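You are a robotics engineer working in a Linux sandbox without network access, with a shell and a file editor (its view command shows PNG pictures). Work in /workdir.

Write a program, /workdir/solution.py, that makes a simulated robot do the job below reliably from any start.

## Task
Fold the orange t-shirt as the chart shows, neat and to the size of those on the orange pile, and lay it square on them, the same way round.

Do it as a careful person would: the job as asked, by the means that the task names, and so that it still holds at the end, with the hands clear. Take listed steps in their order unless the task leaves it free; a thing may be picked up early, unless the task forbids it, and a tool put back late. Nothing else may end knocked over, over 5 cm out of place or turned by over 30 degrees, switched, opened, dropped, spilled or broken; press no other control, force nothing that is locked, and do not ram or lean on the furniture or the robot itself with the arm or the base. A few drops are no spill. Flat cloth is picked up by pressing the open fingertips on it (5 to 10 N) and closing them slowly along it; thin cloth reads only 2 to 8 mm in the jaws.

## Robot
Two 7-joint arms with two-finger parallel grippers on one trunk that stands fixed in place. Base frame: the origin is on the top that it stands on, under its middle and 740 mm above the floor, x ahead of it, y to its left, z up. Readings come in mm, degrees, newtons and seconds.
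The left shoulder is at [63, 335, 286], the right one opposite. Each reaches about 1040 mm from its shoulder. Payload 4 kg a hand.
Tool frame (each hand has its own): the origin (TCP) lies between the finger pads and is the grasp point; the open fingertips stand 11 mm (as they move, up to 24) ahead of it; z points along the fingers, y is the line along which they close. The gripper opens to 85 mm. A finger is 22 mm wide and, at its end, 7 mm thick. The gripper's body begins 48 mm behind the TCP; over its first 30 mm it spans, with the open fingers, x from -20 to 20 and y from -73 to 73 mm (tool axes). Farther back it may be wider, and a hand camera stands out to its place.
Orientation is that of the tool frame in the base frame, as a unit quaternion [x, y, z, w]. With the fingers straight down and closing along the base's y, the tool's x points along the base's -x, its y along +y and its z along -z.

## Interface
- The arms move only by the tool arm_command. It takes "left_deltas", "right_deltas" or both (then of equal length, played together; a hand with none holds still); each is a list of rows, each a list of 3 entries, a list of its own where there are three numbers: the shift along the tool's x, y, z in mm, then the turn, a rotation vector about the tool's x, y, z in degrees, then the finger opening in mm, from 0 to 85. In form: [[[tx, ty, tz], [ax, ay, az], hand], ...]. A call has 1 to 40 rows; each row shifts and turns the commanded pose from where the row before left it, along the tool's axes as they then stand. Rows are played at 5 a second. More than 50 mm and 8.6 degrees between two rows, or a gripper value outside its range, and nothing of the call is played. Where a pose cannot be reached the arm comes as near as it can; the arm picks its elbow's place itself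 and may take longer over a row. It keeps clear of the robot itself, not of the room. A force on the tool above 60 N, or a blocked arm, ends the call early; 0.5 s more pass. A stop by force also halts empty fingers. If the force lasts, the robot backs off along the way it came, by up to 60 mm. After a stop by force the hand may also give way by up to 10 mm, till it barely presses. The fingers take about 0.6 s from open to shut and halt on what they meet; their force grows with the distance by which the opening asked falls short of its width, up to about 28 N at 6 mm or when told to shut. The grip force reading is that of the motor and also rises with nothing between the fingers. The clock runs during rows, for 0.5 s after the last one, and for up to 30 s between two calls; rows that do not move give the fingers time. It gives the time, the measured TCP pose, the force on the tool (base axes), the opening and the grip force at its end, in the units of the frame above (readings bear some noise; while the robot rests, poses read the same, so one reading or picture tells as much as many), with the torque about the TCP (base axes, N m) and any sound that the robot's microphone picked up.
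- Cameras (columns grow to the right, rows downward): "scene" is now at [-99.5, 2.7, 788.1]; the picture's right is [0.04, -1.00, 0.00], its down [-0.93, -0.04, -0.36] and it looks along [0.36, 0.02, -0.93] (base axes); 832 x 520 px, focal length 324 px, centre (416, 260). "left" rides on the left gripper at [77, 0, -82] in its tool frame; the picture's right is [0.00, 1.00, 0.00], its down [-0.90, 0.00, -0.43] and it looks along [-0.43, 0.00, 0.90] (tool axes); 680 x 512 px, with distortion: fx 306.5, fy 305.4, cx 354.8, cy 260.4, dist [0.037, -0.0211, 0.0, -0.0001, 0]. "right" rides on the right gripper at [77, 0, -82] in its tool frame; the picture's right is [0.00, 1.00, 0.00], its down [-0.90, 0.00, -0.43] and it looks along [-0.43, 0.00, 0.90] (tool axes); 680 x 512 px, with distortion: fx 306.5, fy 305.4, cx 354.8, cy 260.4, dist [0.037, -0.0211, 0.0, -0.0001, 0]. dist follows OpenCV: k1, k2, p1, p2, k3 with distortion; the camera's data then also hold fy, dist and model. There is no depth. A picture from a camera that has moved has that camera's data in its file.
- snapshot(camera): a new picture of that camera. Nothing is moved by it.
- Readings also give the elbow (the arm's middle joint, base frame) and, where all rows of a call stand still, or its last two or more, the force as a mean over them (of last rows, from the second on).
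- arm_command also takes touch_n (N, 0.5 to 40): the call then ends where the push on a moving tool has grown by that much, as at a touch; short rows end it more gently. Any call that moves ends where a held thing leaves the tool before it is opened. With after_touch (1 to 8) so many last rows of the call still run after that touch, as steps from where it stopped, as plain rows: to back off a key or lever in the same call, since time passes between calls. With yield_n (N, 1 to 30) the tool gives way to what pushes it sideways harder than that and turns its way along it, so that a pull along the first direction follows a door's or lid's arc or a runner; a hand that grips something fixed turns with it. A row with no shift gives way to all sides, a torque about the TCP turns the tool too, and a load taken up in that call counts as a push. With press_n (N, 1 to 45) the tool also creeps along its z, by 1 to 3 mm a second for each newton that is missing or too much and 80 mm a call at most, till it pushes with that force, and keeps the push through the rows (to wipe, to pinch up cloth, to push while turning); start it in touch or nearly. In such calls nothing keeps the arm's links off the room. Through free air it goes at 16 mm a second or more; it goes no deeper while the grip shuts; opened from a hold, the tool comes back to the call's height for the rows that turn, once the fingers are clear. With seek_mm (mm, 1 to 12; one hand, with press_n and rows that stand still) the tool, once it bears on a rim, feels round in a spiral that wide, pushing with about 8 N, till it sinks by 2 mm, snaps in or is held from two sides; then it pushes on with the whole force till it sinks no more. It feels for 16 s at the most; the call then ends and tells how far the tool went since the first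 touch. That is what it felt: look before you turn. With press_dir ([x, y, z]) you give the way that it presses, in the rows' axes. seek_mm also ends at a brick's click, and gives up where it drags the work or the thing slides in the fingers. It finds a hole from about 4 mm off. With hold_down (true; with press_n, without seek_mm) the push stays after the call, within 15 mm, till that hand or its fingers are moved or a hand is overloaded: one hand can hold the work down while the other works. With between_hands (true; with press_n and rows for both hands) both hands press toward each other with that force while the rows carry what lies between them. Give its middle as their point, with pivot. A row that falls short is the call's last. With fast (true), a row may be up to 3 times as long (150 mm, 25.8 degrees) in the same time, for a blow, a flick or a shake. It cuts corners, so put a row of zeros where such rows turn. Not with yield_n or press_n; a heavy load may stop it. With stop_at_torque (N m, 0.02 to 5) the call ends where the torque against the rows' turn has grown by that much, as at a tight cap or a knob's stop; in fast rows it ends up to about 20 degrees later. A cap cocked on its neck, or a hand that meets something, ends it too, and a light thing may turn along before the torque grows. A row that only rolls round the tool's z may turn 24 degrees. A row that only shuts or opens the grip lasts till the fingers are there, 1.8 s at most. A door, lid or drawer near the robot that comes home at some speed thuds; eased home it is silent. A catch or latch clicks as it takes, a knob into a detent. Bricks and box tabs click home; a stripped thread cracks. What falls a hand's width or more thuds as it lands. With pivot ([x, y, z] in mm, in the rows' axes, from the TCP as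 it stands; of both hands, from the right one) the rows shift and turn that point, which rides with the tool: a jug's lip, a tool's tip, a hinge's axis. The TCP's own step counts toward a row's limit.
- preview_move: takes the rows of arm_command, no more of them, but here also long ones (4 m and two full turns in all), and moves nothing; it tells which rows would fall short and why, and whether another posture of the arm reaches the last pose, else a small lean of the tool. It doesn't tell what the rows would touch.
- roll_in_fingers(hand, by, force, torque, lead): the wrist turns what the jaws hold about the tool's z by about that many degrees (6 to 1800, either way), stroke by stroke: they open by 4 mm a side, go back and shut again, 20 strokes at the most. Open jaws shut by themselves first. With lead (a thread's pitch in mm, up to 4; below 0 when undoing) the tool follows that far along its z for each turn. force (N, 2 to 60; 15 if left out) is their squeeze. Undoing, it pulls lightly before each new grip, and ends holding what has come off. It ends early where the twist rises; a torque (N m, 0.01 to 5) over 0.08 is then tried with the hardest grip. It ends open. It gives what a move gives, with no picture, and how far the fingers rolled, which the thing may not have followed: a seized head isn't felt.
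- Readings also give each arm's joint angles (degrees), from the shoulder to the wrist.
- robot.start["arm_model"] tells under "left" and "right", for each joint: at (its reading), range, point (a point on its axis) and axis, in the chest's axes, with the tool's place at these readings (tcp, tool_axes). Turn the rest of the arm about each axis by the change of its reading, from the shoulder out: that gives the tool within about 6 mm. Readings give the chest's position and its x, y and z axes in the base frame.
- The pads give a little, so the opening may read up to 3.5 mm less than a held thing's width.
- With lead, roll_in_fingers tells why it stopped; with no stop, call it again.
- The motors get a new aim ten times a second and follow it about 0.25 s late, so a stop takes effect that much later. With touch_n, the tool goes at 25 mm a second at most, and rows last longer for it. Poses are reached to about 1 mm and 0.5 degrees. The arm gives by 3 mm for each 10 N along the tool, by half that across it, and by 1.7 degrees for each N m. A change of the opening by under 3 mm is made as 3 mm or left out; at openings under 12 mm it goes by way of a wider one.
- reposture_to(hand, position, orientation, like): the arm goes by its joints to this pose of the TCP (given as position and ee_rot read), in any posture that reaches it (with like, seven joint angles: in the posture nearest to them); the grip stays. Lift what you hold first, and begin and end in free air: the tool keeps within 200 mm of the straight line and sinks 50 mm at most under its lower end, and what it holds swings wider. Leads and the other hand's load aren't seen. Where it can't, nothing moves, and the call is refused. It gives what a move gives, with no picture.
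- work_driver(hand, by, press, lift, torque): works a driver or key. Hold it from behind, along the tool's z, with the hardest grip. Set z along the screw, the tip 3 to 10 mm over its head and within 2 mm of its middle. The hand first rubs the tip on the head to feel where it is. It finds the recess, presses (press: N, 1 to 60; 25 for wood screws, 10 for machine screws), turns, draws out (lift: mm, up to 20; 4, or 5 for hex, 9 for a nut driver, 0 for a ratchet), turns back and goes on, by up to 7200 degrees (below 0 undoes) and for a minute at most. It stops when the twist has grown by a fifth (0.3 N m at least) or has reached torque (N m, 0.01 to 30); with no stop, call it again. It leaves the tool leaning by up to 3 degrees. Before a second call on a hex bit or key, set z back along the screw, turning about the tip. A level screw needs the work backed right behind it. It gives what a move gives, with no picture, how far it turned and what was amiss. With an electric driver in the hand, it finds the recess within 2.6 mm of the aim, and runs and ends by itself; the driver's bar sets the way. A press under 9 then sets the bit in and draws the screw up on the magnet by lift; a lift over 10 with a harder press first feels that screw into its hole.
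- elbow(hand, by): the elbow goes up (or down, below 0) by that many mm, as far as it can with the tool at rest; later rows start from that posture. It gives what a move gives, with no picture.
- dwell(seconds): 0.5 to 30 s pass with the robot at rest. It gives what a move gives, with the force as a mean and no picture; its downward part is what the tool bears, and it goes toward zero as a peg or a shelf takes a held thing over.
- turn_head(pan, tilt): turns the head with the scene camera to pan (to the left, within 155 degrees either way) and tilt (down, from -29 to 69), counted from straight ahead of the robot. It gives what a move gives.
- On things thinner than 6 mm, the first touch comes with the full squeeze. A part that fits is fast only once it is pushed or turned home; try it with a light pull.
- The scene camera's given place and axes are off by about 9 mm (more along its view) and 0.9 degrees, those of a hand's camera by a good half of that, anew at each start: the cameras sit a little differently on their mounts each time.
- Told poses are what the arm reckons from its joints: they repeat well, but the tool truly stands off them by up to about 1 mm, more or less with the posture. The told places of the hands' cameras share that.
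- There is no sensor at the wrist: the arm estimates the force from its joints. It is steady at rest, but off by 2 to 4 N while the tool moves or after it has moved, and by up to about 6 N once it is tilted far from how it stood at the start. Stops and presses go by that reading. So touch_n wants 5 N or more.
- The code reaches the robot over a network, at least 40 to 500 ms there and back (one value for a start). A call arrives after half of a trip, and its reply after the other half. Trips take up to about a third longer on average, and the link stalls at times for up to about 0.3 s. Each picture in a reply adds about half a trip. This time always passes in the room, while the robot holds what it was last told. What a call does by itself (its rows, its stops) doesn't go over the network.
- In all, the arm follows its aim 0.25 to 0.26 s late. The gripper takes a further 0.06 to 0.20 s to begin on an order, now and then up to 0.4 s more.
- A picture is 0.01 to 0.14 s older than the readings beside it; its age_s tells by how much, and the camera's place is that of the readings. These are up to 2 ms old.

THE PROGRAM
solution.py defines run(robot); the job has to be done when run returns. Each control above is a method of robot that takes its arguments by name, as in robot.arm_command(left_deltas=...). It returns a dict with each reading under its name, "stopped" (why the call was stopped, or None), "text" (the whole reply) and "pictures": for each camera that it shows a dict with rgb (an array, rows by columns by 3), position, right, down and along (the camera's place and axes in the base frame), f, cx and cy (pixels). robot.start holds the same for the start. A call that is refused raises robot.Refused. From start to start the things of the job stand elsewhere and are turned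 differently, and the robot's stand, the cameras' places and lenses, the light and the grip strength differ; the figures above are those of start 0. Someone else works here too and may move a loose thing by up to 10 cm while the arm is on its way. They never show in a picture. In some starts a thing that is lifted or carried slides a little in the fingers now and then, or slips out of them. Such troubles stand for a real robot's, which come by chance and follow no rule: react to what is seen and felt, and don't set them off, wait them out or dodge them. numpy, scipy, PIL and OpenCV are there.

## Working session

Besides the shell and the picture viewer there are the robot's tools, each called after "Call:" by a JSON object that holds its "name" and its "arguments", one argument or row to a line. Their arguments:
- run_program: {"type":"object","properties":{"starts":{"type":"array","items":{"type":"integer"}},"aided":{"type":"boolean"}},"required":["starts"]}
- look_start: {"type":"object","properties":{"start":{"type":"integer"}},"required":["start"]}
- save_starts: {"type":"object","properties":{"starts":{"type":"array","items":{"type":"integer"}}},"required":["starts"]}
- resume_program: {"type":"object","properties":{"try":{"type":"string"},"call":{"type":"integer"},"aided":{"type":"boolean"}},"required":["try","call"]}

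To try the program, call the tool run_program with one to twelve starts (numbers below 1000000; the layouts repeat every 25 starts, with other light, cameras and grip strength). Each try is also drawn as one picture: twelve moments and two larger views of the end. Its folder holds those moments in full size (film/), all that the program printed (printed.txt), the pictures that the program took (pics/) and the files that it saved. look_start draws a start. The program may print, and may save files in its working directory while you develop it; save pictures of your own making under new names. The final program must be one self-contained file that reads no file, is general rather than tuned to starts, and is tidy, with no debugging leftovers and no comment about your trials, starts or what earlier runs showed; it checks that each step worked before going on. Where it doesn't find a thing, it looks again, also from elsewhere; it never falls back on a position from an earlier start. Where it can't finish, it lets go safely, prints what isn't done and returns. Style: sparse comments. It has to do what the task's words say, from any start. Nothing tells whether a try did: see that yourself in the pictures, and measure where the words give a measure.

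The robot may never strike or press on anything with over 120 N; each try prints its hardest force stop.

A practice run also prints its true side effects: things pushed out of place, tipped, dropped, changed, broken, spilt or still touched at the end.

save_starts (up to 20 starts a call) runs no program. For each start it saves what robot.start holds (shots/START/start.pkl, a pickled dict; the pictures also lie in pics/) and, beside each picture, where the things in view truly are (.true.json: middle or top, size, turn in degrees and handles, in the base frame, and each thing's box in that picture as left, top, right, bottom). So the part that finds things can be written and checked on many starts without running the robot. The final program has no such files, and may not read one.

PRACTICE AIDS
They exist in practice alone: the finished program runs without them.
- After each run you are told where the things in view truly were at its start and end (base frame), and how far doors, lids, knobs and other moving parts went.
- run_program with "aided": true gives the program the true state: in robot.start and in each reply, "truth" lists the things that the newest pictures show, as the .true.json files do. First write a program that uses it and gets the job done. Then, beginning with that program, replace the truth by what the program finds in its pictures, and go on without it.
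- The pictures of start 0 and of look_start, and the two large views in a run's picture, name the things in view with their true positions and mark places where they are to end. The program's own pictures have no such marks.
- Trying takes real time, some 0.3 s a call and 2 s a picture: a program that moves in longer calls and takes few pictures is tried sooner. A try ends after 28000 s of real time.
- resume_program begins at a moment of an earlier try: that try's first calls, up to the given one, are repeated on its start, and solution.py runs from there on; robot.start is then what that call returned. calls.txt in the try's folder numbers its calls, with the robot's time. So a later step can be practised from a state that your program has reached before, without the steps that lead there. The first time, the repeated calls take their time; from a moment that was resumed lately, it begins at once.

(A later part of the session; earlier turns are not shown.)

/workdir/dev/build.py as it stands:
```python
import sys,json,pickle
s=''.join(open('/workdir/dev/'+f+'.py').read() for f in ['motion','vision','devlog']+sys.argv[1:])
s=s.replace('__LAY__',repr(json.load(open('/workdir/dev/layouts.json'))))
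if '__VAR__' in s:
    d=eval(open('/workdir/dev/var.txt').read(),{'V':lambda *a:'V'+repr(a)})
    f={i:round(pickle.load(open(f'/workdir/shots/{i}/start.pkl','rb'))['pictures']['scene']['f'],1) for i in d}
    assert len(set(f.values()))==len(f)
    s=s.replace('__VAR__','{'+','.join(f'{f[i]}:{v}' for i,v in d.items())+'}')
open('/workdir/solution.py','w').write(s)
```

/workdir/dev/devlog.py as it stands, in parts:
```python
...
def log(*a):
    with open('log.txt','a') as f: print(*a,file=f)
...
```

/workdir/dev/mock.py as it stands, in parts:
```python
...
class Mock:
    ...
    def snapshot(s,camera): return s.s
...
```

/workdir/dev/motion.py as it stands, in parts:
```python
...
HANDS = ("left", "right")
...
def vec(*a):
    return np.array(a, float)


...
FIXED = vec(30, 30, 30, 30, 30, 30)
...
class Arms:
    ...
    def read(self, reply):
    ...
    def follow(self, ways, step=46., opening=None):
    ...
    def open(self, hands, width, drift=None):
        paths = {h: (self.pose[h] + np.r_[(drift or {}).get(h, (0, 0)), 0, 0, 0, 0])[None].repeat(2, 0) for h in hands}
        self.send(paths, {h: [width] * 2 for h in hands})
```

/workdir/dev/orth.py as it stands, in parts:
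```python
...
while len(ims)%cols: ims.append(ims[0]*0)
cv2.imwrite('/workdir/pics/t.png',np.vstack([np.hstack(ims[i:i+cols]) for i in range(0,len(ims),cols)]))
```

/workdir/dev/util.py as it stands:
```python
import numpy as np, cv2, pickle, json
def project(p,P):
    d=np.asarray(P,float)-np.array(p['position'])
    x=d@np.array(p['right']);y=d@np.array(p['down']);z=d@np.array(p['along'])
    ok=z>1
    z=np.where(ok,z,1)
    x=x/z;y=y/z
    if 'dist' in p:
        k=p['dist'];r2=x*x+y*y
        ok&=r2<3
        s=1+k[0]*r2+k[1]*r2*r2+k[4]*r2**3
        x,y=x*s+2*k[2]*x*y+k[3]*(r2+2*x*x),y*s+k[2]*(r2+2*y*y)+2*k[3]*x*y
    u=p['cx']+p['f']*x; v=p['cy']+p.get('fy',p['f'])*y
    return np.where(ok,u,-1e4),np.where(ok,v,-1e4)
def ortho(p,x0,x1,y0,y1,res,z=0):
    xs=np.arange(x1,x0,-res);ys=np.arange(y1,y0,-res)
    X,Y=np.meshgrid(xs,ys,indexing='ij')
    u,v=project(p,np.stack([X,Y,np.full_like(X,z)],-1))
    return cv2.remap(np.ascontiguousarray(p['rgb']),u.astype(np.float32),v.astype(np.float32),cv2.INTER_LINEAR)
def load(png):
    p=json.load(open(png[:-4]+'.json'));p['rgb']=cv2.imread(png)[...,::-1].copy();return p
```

```bash
cd /workdir; cat > dev/grid.py <<'EOF'
import sys,cv2,numpy as np,os
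# grid.py run starts(comma) tags(comma) scale [rows per start group]
run=sys.argv[1]; starts=sys.argv[2].split(','); tags=sys.argv[3].split(','); sc=float(sys.argv[4]); per=int(sys.argv[5]) if len(sys.argv)>5 else 1
crop=eval(sys.argv[6]) if len(sys.argv)>6 else (60,400,100,500)
H,W=crop[1]-crop[0],crop[3]-crop[2]; ims=[]
for s in starts:
    for t in tags:
        f=f'/workdir/runs/{run}_start{s}/o_{t}.png'; a=np.zeros((H,W,3),np.uint8)
        if os.path.exists(f):
            b=cv2.imread(f)
            if b.shape[:2]==(480,560): a=b[crop[0]:crop[1],crop[2]:crop[3]]
            else: k=min(H/b.shape[0],W/b.shape[1]); b=cv2.resize(b,None,fx=k,fy=k,interpolation=cv2.INTER_AREA)[:H,:W]; a[:b.shape[0],:b.shape[1]]=b
            m=a[...,2].astype(int)-a[...,1]>30
            if m.sum()>500: a=np.clip(a*(185/np.percentile(a[...,2][m],70)),0,255).astype(np.uint8)
        a=cv2.resize(a,None,fx=sc,fy=sc,interpolation=cv2.INTER_AREA if sc<1 else cv2.INTER_CUBIC); cv2.putText(a,f'{s}:{t}',(3,14),0,.5,(0,255,255),1); ims.append(a)
n=len(tags)*per
while len(ims)%n: ims.append(ims[0]*0)
cv2.imwrite('/workdir/pics/t.png',np.vstack([np.hstack(ims[i:i+n]) for i in range(0,len(ims),n)]))
EOF
python dev/grid.py 010 4,7,10,12,13,18 2,3,4,5,6 .8; for i in 2 4 7 10 12 13 15 18 21 22 27 29; do echo -n "$i: "; grep -A3 'grasp cost' runs/010_start$i/log.txt | grep -o 'w[0-9.]* g[0-9]*' | awk '{w=substr($1,2); if (w+0<15) printf "%s ", w}'; echo -n ' | tops '; grep -o '## [0-9a]* \|top [0-9]*' runs/010_start$i/log.txt | tr -d '#\n' ; echo;  grep 'edge\|package' runs/010_start$i/log.txt | tr '\n' ';'; echo; done
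```

```text
2: 4.4 2.9 2.0 2.9 0.0 1.6  | tops  1 top 33 2 top 32 3 top 32
A edge -123 -83;
4: 5.3 3.7 1.9 2.5 0.0 3.1 3.1 5.9  | tops  1 top 27 2 top 35 3 top 34 4 top 29 5a top 29 5 top 29 6 top 29
A edge -119 -115;A edge -109 -116;A edge -107 -110 B edge 113 121;package [ -30 -195] [481 102];
7: 2.2 2.2 1.9 3.3 0.0 3.3 1.9 1.5 3.0 4.4 3.7  | tops  1 top 27 2 top 30 3 top 30 4 top 36 5a top 206 5 top 43 6 top 96
A edge -122 -113;A edge -116 -120;A edge -114 -124 B edge 111 110;package [ 228 -122] [470 119];
10: 3.2 3.2 1.6 2.9 1.2 3.2 2.3 2.0 3.6 2.9  | tops  1 top 26 2 top 32 3 top 32 4 top 42 5a top 214 5 top 53 6 top 53
A edge -117 -110;A edge -113 -105;A edge -114 -104 B edge 106 111;package [ 217 -109] [469 127];
12: 3.6 3.1 2.4 3.1 1.6 3.6 2.9 3.1 5.2  | tops  1 top 28 2 top 30 3 top 30 4 top 30 5a top 206 5 top 47 6 top 96
A edge -117 -104;A edge -111 -106;A edge -103 -145 B edge 103 66;package [ 230 -103] [481 115];
13: 4.0 2.3 2.3 3.2 0.0 4.0 2.9 2.9  | tops  1 top 24 2 top 27 3 top 27 4 top 29 5a top 29 5 top 29 6 top 29
A edge -120 -108;A edge -106 -101;A edge -99 -92 B edge 118 119;package [ -11 -127] [478 111];
15: 4.0 3.2 2.8 3.2 0.0 4.0  | tops  1 top 28 2 top 37 3 top 37
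A edge -117 -109;
18: 3.6 3.2 3.6 4.3 2.0 3.6 3.2 3.6 2.8 3.6  | tops  1 top 30 2 top 32 3 top 33 4 top 32 5a top 206 5 top 40 6 top 40
A edge -108 -106;A edge -97 -100;A edge -96 -98 B edge 107 111;package [ 218 -102] [468 120];
21: 4.4 3.9 4.4 3.9 1.6 4.8 3.9 4.8 4.8 3.7  | tops  1 top 30 2 top 30 3 top 31 4 top 28 5a top 211 5 top 47 6 top 47
A edge -119 -108;A edge -96 -99;A edge -85 -103 B edge 105 103;package [ 231 -109] [484 107];
22: 4.3 2.9 2.9 4.3 2.2 4.7 2.5 3.6 4.3  | tops  1 top 30 2 top 31 3 top 27 4 top 30 5a top 210 5 top 50 6 top 109
A edge -119 -104;A edge -100 -104;A edge -100 -104 B edge 109 106;package [ 220 -121] [467 105];
27: 5.2 4.0 2.3 3.2 0.0 2.3 3.2 2.9  | tops  1 top 24 2 top 28 3 top 28 4 top 29 5a top 206 5 top 37 6 top 37
A edge -129 -118;A edge -105 -114;A edge -99 -106 B edge 116 121;package [ 222 -133] [482 112];
29: 4.4 3.9 2.1 7.1 1.2 6.0 3.2 2.1 6.0 4.8 6.9  | tops  1 top 31 2 top 28 3 top 28 4 top 34 5a top 213 5 top 42 6 top 104
A edge -117 -111;A edge -110 -109;A edge -105 -102 B edge 106 116;package [ 233 -108] [477 120];
```

View /workdir/pics/t.png

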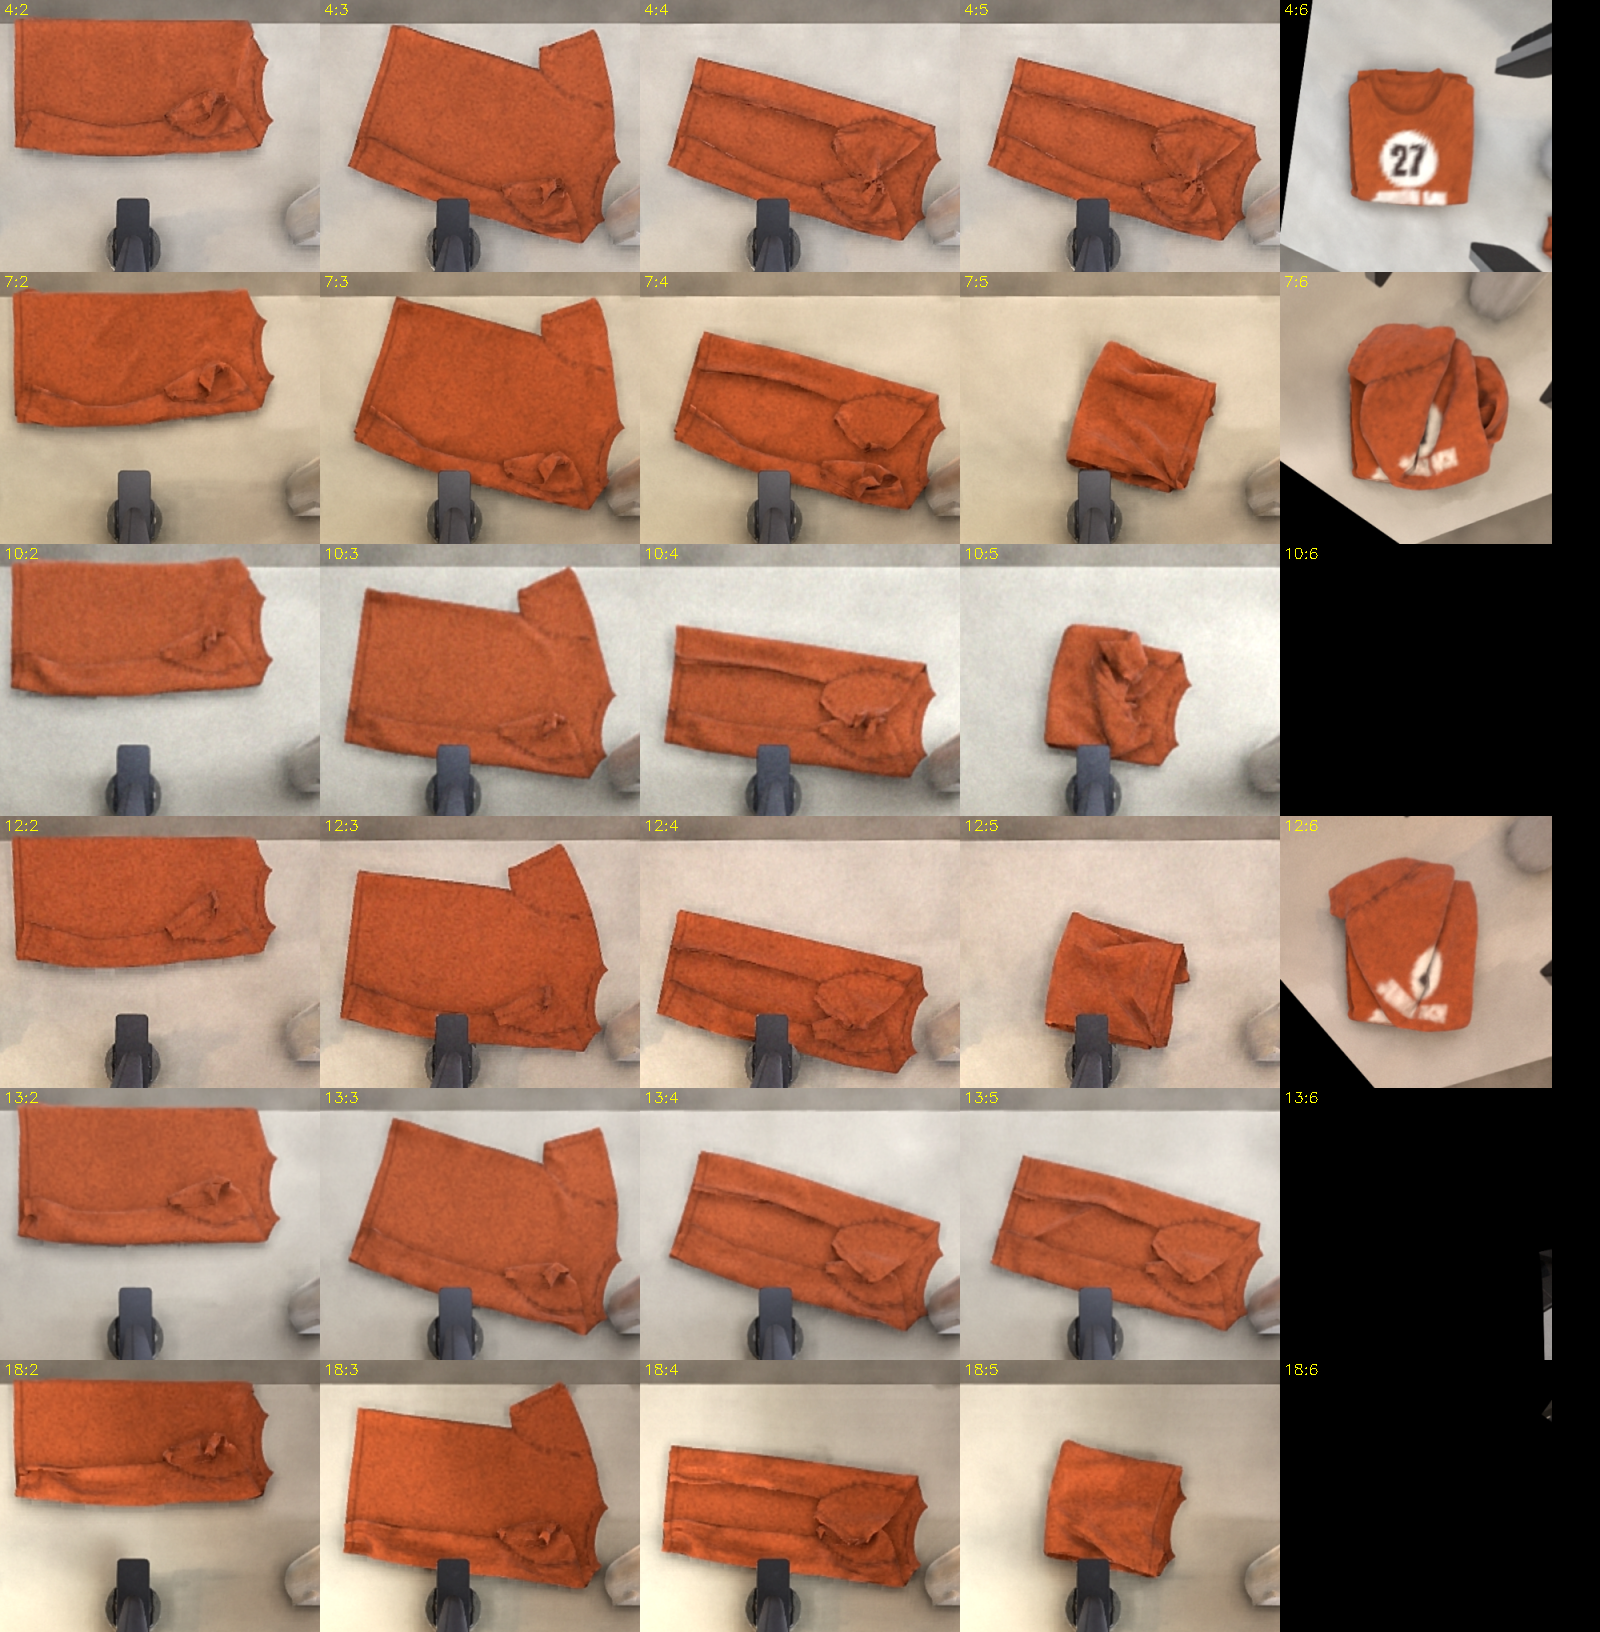

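```bash
cd /workdir; for i in 2 4 10 13 18 21 27; do echo "== $i"; grep -A1 '!!' runs/010_start$i/log.txt | cut -c1-420 | head -4; done; python dev/grid.py 010 21,22,27,29 3,4,5a,5,6 .8
```

```text
== 2
t=60.1 r=590  | l [165,184,3,99,-2,12] e8/0 F[0,-1,6] w0.0 g23 !!SHORT q[56,33,-7,144,27,17,-8] | r [211,-178,5,272,1,-8] e5/0 F[-1,1,8] w1.6 g22
   TEXT []
== 4
t=101.8 r=983  | l [356,247,147,174,0,1] e141/12 F[1,0,1] w31.9 g0 !!SHORT q[12,12,-4,123,2,46,-12] | r [269,-62,158,164,-1,-2] e283/3 F[0,0,0] w31.9 g0 !!SHORT q[176,-41,95,116,44,69,-116]
   TEXT ['right hand out of reach, approached as far as the arm can: row 12 (row 12: joint 1 at its end (1 is at the shoulder); short by 32.0 mm and 0.0 degrees)']
t=102.6 r=989  | l [355,238,137,173,0,0] e162/11 F[0,0,0] w31.9 g0 !!SHORT q[13,13,-5,123,2,44,-13] | r [270,-61,158,163,-1,-1] e302/3 F[0,0,0] w31.9 g0 !!SHORT q[175,-41,94,117,44,68,-116]
   TEXT ['right hand out of reach, approached as far as the arm can: row 1 (row 1: joint 1 at its end (1 is at the shoulder); short by 22.0 mm and 0.0 degrees)']
== 10
t=100.5 r=958 stopped in row 13 (left hand): the arm was blocked (arm near the other arm); the commanded pose is now the measured one | l [249,-65,152,155,8,8] e148/31 F[0,0,-1] w3.6 g8 !!SHORT q[61,30,-16,95,20,63,-61] | r [84,-33,152,189,0,8] e147/58 F[2,-1,0] w2.9 g39 !!SHORT q[135,5,54,133,-8,37,-66]
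   TEXT ['left hand out of reach, approached as far as the arm can: row 13 (row 13: the arm would meet the other arm; short by 7.0 mm and 2.0 degrees)', 'right hand out of reach, approached as far as the arm can: row 13 (row 13: the arm would meet the other arm; short by 5.0 mm and 4.0 degrees)', 'stops so far: 1', 'stopped in row 13 (left hand): the arm was blocked (arm near the other arm); the commanded pose is now
--
t=111.6 r=996  | r [273,-67,125,306,0,0] e158/43 F[2,1,-2] w43.6 g0 !!SHORT q[175,-46,94,122,52,66,19]
== 13
t=118.5 r=1028  | l [326,141,53,160,0,-2] e9/3 F[-2,23,-2] w31.7 g0 !!SHORT q[29,25,-5,129,1,25,-15] | r [178,172,53,162,0,2] e10/5 F[2,-26,4] w31.7 g0 !!SHORT q[100,46,39,94,-36,51,-65]
   TEXT []
t=119.9 r=1034  | l [325,139,9,161,1,-3] e6/3 F[-2,39,-6] w31.7 g0 | r [174,167,8,163,0,2] e13/4 F[3,-38,7] w31.7 g0 !!SHORT q[99,50,36,96,-39,46,-62]
   TEXT []
== 18
t=112.7 r=1006  | l [229,-132,68,172,5,32] e34/7 F[0,0,0] w2.8 g6 !!SHORT q[74,62,-10,54,18,95,-77] | r [89,-103,73,177,35,9] e41/18 F[-1,0,0] w3.6 g6 !!SHORT q[150,30,24,145,46,30,-176]
   TEXT ['right hand out of reach, approached as far as the arm can: row 17 (row 17: joint 4, 7 at its end (1 is at the shoulder); short by 7.0 mm and 2.0 degrees)']
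--
t=126.8 r=1057  | r [264,-72,132,304,0,-1] e171/46 F[0,0,1] w52.4 g0 !!SHORT q[175,-46,93,122,50,68,16]
== 21
t=124.8 r=1178  | l [229,-164,32,180,2,18] e1/0 F[-1,1,1] w24.4 g0 | r [99,-138,31,345,4,-7] e9/0 F[-1,0,0] w23.9 g0 !!SHORT q[97,25,15,145,-4,18,85]
   TEXT ['right hand out of reach, approached as far as the arm can: row 1 (row 1: joint 4 at its end (1 is at the shoulder); short by 8.0 mm and 0.0 degrees)']
--
t=137.1 r=1206  | r [254,-72,126,307,0,0] e150/41 F[-3,-2,1] w60.0 g0 !!SHORT q[175,-41,96,124,49,61,21]
== 27
t=109.9 r=1057  | l [328,154,53,161,-4,-1] e9/3 F[0,19,-4] w32.0 g0 !!SHORT q[-14,49,-69,124,-124,-53,110] | r [189,180,54,162,1,2] e9/4 F[3,-20,2] w32.4 g0 !!SHORT q[105,51,52,92,-46,58,-57]
   TEXT []
t=111.0 r=1064  | l [327,153,9,161,-3,-1] e7/2 F[0,35,-8] w32.0 g0 | r [187,178,10,163,1,2] e10/4 F[3,-34,6] w32.4 g0 !!SHORT q[102,53,45,94,-47,52,-56]
   TEXT []
```

View /workdir/pics/t.png

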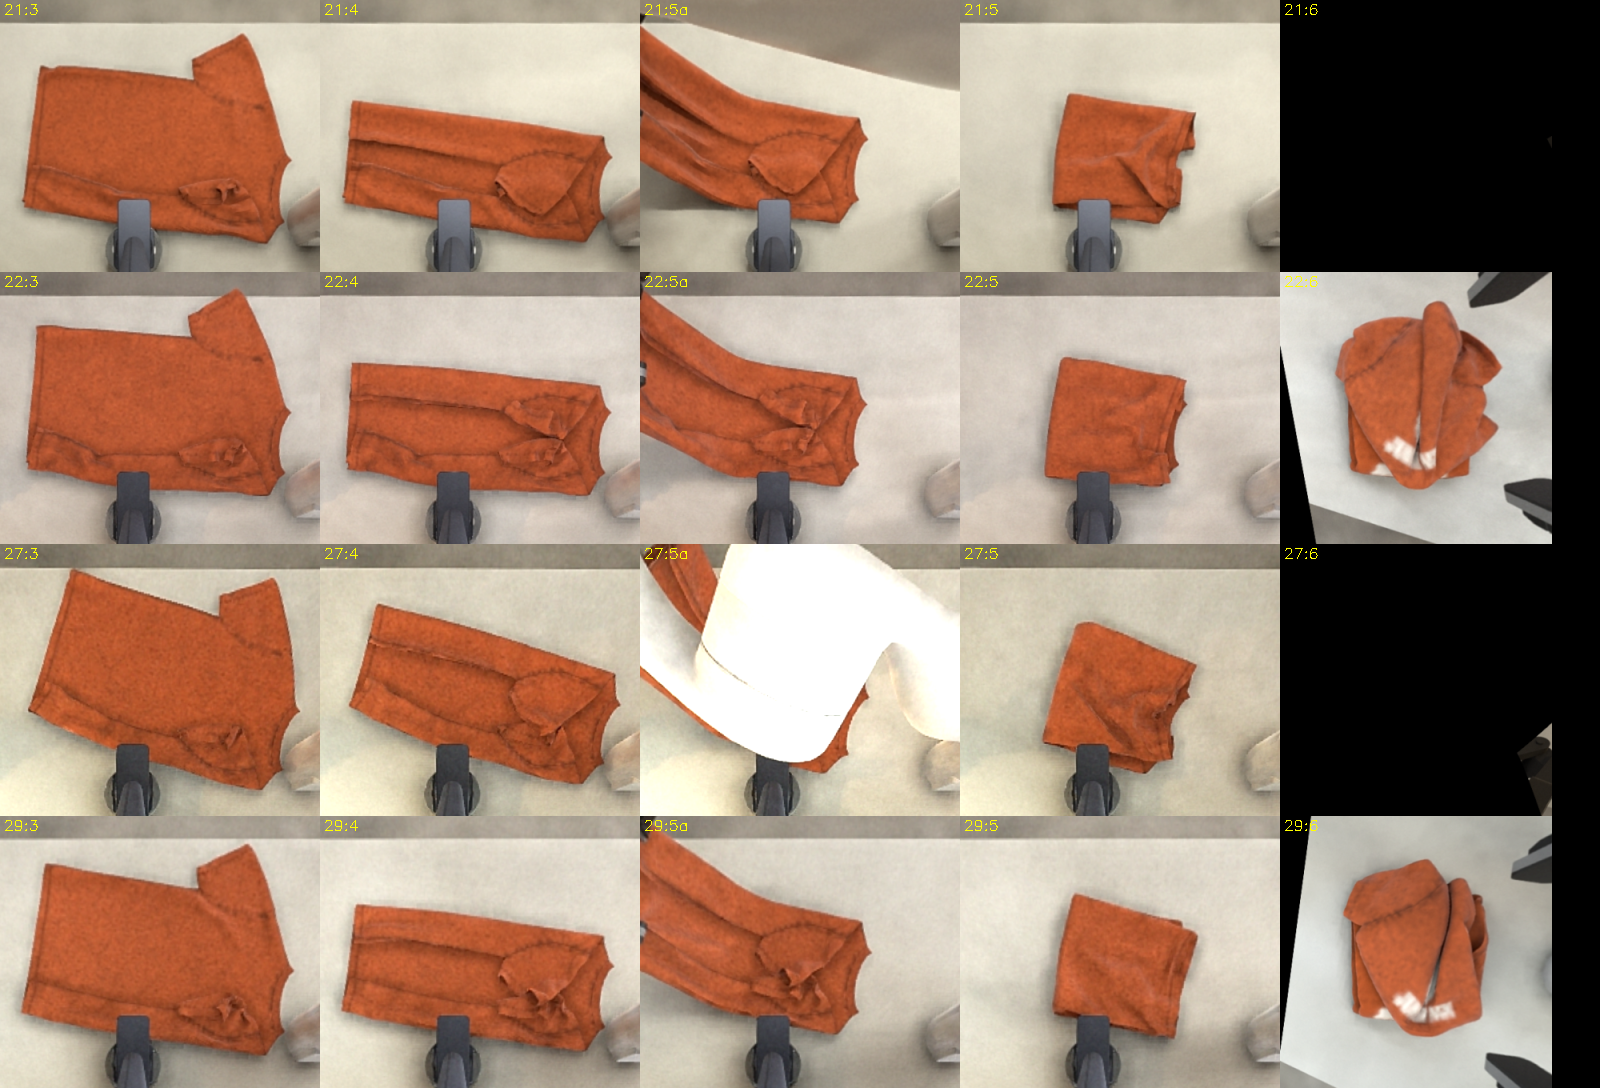

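```bash
cd /workdir; python - <<'EOF'
import pickle,numpy as np
s=pickle.load(open('shots/2/start.pkl','rb'))
m=s['arm_model']
for h in m:
    print(h)
    if isinstance(m[h],dict):
        for k,v in m[h].items():
            if isinstance(v,list) and isinstance(v[0],dict):
                for j in v: print('  ',j)
            else: print('  ',k,v)
    else: print(m[h])
for i in range(32):
    s=pickle.load(open(f'shots/{i}/start.pkl','rb')); print(i,np.int32(s['left_joint angles']).tolist(),np.int32(s['right_joint angles']).tolist(),np.int32(s['left_position']).tolist(),np.int32(s['right_position']).tolist()) if i<9 else 0
EOF
cat dev/maps.py | head -20; head -c 600 runs/010_start4/calls.txt
```

```text
left
   at [48.13, 26.71, -4.0, 46.7, 1.77, 106.51, 128.89]
   range [[-175.0, 175.0], [-126.0, 126.0], [-175.0, 175.0], [2.0, 145.0], [-175.0, 175.0], [-117.0, 117.0], [-175.0, 175.0]]
   point [[60.0, 330.0, -128.3], [64.0, 333.6, 0.0], [131.9, 267.4, 188.0], [190.0, 193.1, 376.1], [310.2, 33.5, 436.0], [373.7, -45.7, 466.3], [373.5, -46.2, 298.8]]
   axis [[0.0, 0.0, -1.0], [0.7447, 0.6674, 0.0], [0.3, -0.3347, 0.8933], [0.7845, 0.6193, -0.0314], [0.6008, -0.7464, 0.2862], [0.7794, 0.6266, -0.0018], [-0.0001, -0.0028, -1.0]]
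   slides [False, False, False, False, False, False, False]
   tcp [373.5, -46.6, 156.8]
   tool_axes [[-1.0, 0.0016, 0.0001], [0.0016, 1.0, -0.0028], [-0.0001, -0.0028, -1.0]]
right
   at [0.19, 3.67, 27.74, 93.55, -1.7, 83.22, -152.3]
   range [[-175.0, 175.0], [-126.0, 126.0], [-175.0, 175.0], [2.0, 145.0], [-175.0, 175.0], [-117.0, 117.0], [-175.0, 175.0]]
   point [[60.0, -330.0, -128.3], [60.0, -335.4, 0.0], [73.5, -341.7, 210.0], [89.9, -336.0, 419.7], [276.1, -426.6, 394.9], [369.3, -475.3, 382.4], [369.3, -475.2, 214.9]]
   axis [[0.0, 0.0, 1.0], [-0.0033, 1.0, 0.0], [-0.064, -0.0002, -0.998], [0.4616, 0.8866, -0.0298], [-0.8791, 0.4617, 0.1183], [0.4649, 0.8854, -0.0003], [0.0003, 0.0002, 1.0]]
   slides [False, False, False, False, False, False, False]
   tcp [369.3, -475.2, 72.9]
   tool_axes [[-1.0, 0.0, 0.0003], [0.0, 1.0, -0.0002], [-0.0003, -0.0002, -1.0]]
0 [29, 44, -19, 47, 13, 90, 137] [-22, 22, 24, 78, -9, 80, -133] [542, -25, 284] [430, -617, 309]
1 [51, 25, 2, 67, -1, 86, 130] [13, 10, 46, 95, -7, 77, -146] [372, -53, 338] [398, -484, 322]
2 [48, 26, -4, 46, 1, 106, 128] [0, 3, 27, 93, -1, 83, -152] [373, -46, 442] [369, -475, 358]
3 [42, 33, 0, 50, 0, 96, 137] [-10, 22, 30, 88, -11, 72, -137] [457, -41, 362] [442, -566, 268]
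4 [35, 32, -13, 52, 7, 95, 134] [-14, 18, 27, 82, -8, 81, -138] [459, -26, 362] [424, -574, 325]
5 [-2, 2, 22, 98, 0, 79, -154] [51, 25, 1, 74, 0, 79, 129] [359, 464, 337] [373, 50, 299]
6 [35, 40, -23, 60, 15, 81, 123] [-5, 13, 30, 92, -7, 76, -143] [451, -88, 254] [410, -523, 306]
7 [45, 32, 7, 52, -4, 95, 140] [1, 7, 33, 91, -4, 82, -148] [458, -32, 362] [386, -494, 352]
8 [38, 34, -11, 48, 6, 97, 132] [26, 19, 62, 99, -18, 71, -139] [457, -48, 362] [425, -460, 270]
from util import *
ims=[]
for i in range(25):
    s=pickle.load(open(f'../shots/{i}/start.pkl','rb'))
    im=ortho(s['pictures']['scene'],-700.,1000.,-1100.,900.,5.)[...,::-1].copy()
    f=lambda x,y:(int((900-y)/5),int((1000-x)/5))
    for y in (330,-330): cv2.circle(im,f(60,y),10,(255,0,0),2)
    cv2.circle(im,f(0,0),10,(0,255,0),2)
    cv2.putText(im,str(i),(5,25),0,.8,(0,255,255),2)
    ims.append(im)
cv2.imwrite('../pics/maps.png',np.vstack([np.hstack(ims[i:i+5]) for i in range(0,25,5)]))
1 1.4 s turn_head
2 6.8 s arm_command
3 7.8 s arm_command
4 15.5 s arm_command
5 24.2 s arm_command
6 26.8 s arm_command
7 28.1 s arm_command
8 32.5 s arm_command
9 32.6 s snapshot
10 36.4 s arm_command
11 37.4 s arm_command
12 45.2 s arm_command
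13 48.2 s arm_command
14 49.5 s arm_command
15 50.8 s arm_command
16 55.4 s arm_command
17 55.4 s snapshot
18 59.8 s arm_command
19 60.8 s arm_command
20 63.4 s arm_command
21 65.6 s arm_command
22 67.9 s arm_command
23 68.8 s arm_command
24 72.9 s arm_command
25 73.0 s snapshot
26 77.2 s arm_command
27 78.2 s arm_command
28 85.1 s arm_command
29 90.2
```

```bash
cd /workdir; cat > dev/x3.py <<'EOF'

def run(robot):
    import pickle
    rec=[('start',None,{k:v for k,v in robot.start.items() if k!='pictures'})]
    class Spy:
        start=robot.start
        def arm_command(s,**k):
            r=robot.arm_command(**k); rec.append(('cmd',k,{a:b for a,b in r.items() if a!='pictures'})); return r
    a=Arms(Spy())
    def q(tag):
        r=a.reply; log(tag,'t=%.1f'%r['time'],[np.int32(r[h+'_joint angles']).tolist() for h in HANDS],[np.int32(r[h+'_elbow']).tolist() for h in HANDS])
    def go(**k):
        a.follow({h:[(vec(*p),FIXED)] for h,p in k.items()}); q('go')
    def el(h,by):
        r=robot.elbow(hand=h,by=by); rec.append(('elbow',(h,by),{a:b for a,b in r.items() if a!='pictures'})); a.read(r); q('elbow '+h); log('   ',[x for x in r['text'].split('\n') if not x.startswith(('left_','right_','chest','head','time'))])
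    q('start')
    go(left=(400,480,200,200,0,0),right=(430,-520,200,160,0,0))
    el('left',300); el('right',300); el('right',300)
    go(right=(300,-200,200,200,0,0)); go(right=(190,-100,200,200,0,0)); go(right=(170,170,200,184,0,0))
    el('right',300)
    go(right=(170,-100,200,184,0,0)); go(right=(400,-200,200,184,0,0)); go(right=(430,-520,200,160,0,0))
    go(right=(300,-200,200,200,0,0)); go(right=(190,-100,200,200,0,0)); go(right=(170,170,200,184,0,0))
    go(right=(170,-100,200,184,0,0)); go(right=(400,-200,200,184,0,0)); go(right=(430,-520,200,160,0,0))
    el('right',300); el('right',-150); el('right',300)
    go(right=(150,-700,300,100,0,0))
    go(left=(400,0,300,130,0,0)); go(left=(350,-350,300,130,-10,-45)); go(left=(200,-470,300,130,-45,-45)); go(left=(60,-500,300,130,-55,-45))
    robot.snapshot(camera='scene')
    el('left',300)
    go(left=(300,-480,150,130,-25,-50))
    go(left=(400,0,300,130,0,0))
    r=robot.reposture_to(hand='right',position=[430,-520,223],orientation=[1,0,0,0],like=[-27,15,0,100,0,65,30]); a.read(r); q('reposture'); log(r['text'][-300:])
    pickle.dump(rec,open('rec.pkl','wb'))
EOF
python dev/build.py xlib x3
```

```text
(no output)
```

Call:
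{"name": "run_program", "arguments": {
  "starts": [2]
}}

```text
start 2: the program ran to its end; ended at 72 s after 30 calls; force stops 0; side effects: none; picture: runs/011_start2/film.png
truly, at the start (base frame, mm): orange t-shirt middle [177.0, -177.0, 23.0], its own corners (two of the hem, then the upper outer ends) [[353.0, -46.0, 2.0], [296.0, -369.0, 2.0], [77.0, -212.0, 1.0], [79.0, -128.0, 1.0]], the middle of its top edge [113.0, -197.0, 35.0], 37% lying open; folded orange t-shirt middle [225.0, -543.0, 31.0], turned 103.0 degrees; folded orange t-shirt middle [225.0, -553.0, 10.0], turned 100.0 degrees
truly, at the end (base frame, mm): orange t-shirt middle [177.0, -177.0, 23.0], its own corners (two of the hem, then the upper outer ends) [[353.0, -46.0, 2.0], [296.0, -369.0, 2.0], [77.0, -212.0, 1.0], [79.0, -128.0, 1.0]], the middle of its top edge [113.0, -197.0, 35.0], 37% lying open; folded orange t-shirt middle [225.0, -543.0, 31.0], turned 103.0 degrees; folded orange t-shirt middle [225.0, -553.0, 10.0], turned 100.0 degrees
```

```bash
cd /workdir; grep -v '^t=.*e[0-3]/[01]' runs/011_start2/log.txt | cut -c1-330 | sed 's/, /,/g'
```

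```text
start t=0.0 [[48,26,-4,46,1,106,128],[0,3,27,93,-1,83,-152]] [[190,193,661],[89,-335,706]]
go t=5.8 [[9,16,42,107,-12,60,17],[-21,19,8,99,-3,61,10]] [[181,318,689],[189,-386,682]]
elbow left t=7.7 [[-12,13,14,107,-3,59,8],[-21,19,8,99,-3,61,10]] [[158,357,694],[189,-386,682]]
    ['left hand out of reach,approached as far as the arm can: row 1']
elbow right t=8.6 [[-12,13,14,107,-3,59,8],[-21,19,8,99,-3,61,10]] [[158,357,694],[189,-386,682]]
    ['right hand out of reach,approached as far as the arm can: row 1']
elbow right t=9.5 [[-12,13,14,107,-3,59,8],[-21,19,8,99,-3,61,10]] [[158,357,694],[189,-386,682]]
    ['right hand out of reach,approached as far as the arm can: row 1']
go t=11.9 [[-12,13,14,107,-3,59,8],[10,1,-18,122,0,56,-8]] [[158,357,694],[72,-334,705]]
go t=14.1 [[-12,13,14,107,-3,59,8],[27,1,-33,122,1,56,-41]] [[158,357,694],[72,-331,706]]
go t=16.1 [[-12,13,14,107,-3,59,8],[63,33,-23,78,13,70,-84]] [[158,357,694],[168,-125,636]]
elbow right t=17.3 [[-12,13,14,107,-3,59,8],[69,32,-13,79,7,69,-79]] [[158,357,694],[144,-124,643]]
    ['right hand out of reach,approached as far as the arm can: row 1']
go t=19.9 [[-12,13,14,107,-3,59,8],[51,0,-12,124,0,56,-60]] [[158,357,694],[61,-337,707]]
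go t=22.4 [[-12,13,14,107,-3,59,8],[26,12,6,108,-1,58,-14]] [[158,357,694],[145,-293,696]]
go t=25.2 [[-12,13,14,107,-3,59,8],[-8,20,25,99,-10,62,17]] [[158,357,694],[205,-357,680]]
go t=27.5 [[-12,13,14,107,-3,59,8],[27,1,-1,122,0,56,-9]] [[158,357,694],[73,-330,706]]
go t=29.6 [[-12,13,14,107,-3,59,8],[42,0,-17,123,0,56,-39]] [[158,357,694],[65,-334,707]]
go t=31.8 [[-12,13,14,107,-3,59,8],[68,32,-15,79,8,69,-80]] [[158,357,694],[148,-122,640]]
go t=34.3 [[-12,13,14,107,-3,59,8],[49,0,-14,124,0,56,-59]] [[158,357,694],[60,-337,707]]
go t=36.9 [[-12,13,14,107,-3,59,8],[24,13,4,108,-1,58,-15]] [[158,357,694],[149,-296,696]]
go t=39.4 [[-12,13,14,107,-3,59,8],[-11,19,21,99,-7,62,15]] [[158,357,694],[199,-365,680]]
elbow right t=40.3 [[-12,13,14,107,-3,59,8],[-11,19,20,99,-7,62,15]] [[158,357,694],[200,-365,681]]
    ['right hand out of reach,approached as far as the arm can: row 1']
elbow right t=43.6 [[-12,13,14,107,-3,59,8],[22,53,99,100,-51,90,61]] [[158,357,694],[378,-210,534]]
    []
elbow right t=46.7 [[-12,13,14,107,-3,59,8],[-4,20,31,99,-11,62,19]] [[158,357,694],[211,-349,677]]
    ['right hand out of reach,approached as far as the arm can: row 1']
go t=49.6 [[-12,13,14,107,-3,59,8],[-33,13,54,93,-11,78,9]] [[158,357,694],[140,-393,694]]
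go t=53.3 [[33,23,-17,74,6,82,0],[-33,13,54,93,-11,78,9]] [[201,244,672],[140,-393,694]]
go t=55.8 [[36,42,-32,66,-16,43,3],[-33,13,54,93,-11,78,9]] [[290,169,598],[140,-393,694]]
go t=57.4 [[50,66,-40,31,-25,66,-5],[-33,13,54,93,-11,78,9]] [[310,38,456],[140,-393,694]]
go t=58.8 [[56,67,-45,41,-31,54,-3],[-33,13,54,93,-11,78,9]] [[280,11,449],[140,-393,694]]
elbow left t=61.3 [[67,62,-5,42,-70,66,7],[-33,13,54,93,-11,78,9]] [[209,-10,483],[140,-393,694]]
    ['left hand out of reach,approached as far as the arm can: row 1']
go t=64.1 [[57,65,1,47,-65,53,28],[-33,13,54,93,-11,78,9]] [[269,9,460],[140,-393,694]]
go t=67.8 [[64,24,32,76,-12,83,16],[-33,13,54,93,-11,78,9]] [[141,175,668],[140,-393,694]]
reposture t=71.7 [[64,24,32,76,-12,83,16],[-25,19,3,99,-1,61,28]] [[141,175,669],[185,-394,682]]
ue: [-0.1,-0.17,0.08]
right_gripper_width: 85.2
right_finger_force: 0.0
right_joint angles: [-25.0,19.4,3.1,99.1,-1.0,61.7,28.4]
right_elbow: [185.0,-394.1,682.8]
chest position: [0.1,0.0,285.9]
chest axes: [[1.0,0.0,0.0],[0.0,1.0,0.0],[0.0,0.0,1.0]]
head pan,tilt: [-27.2,65.6]
```

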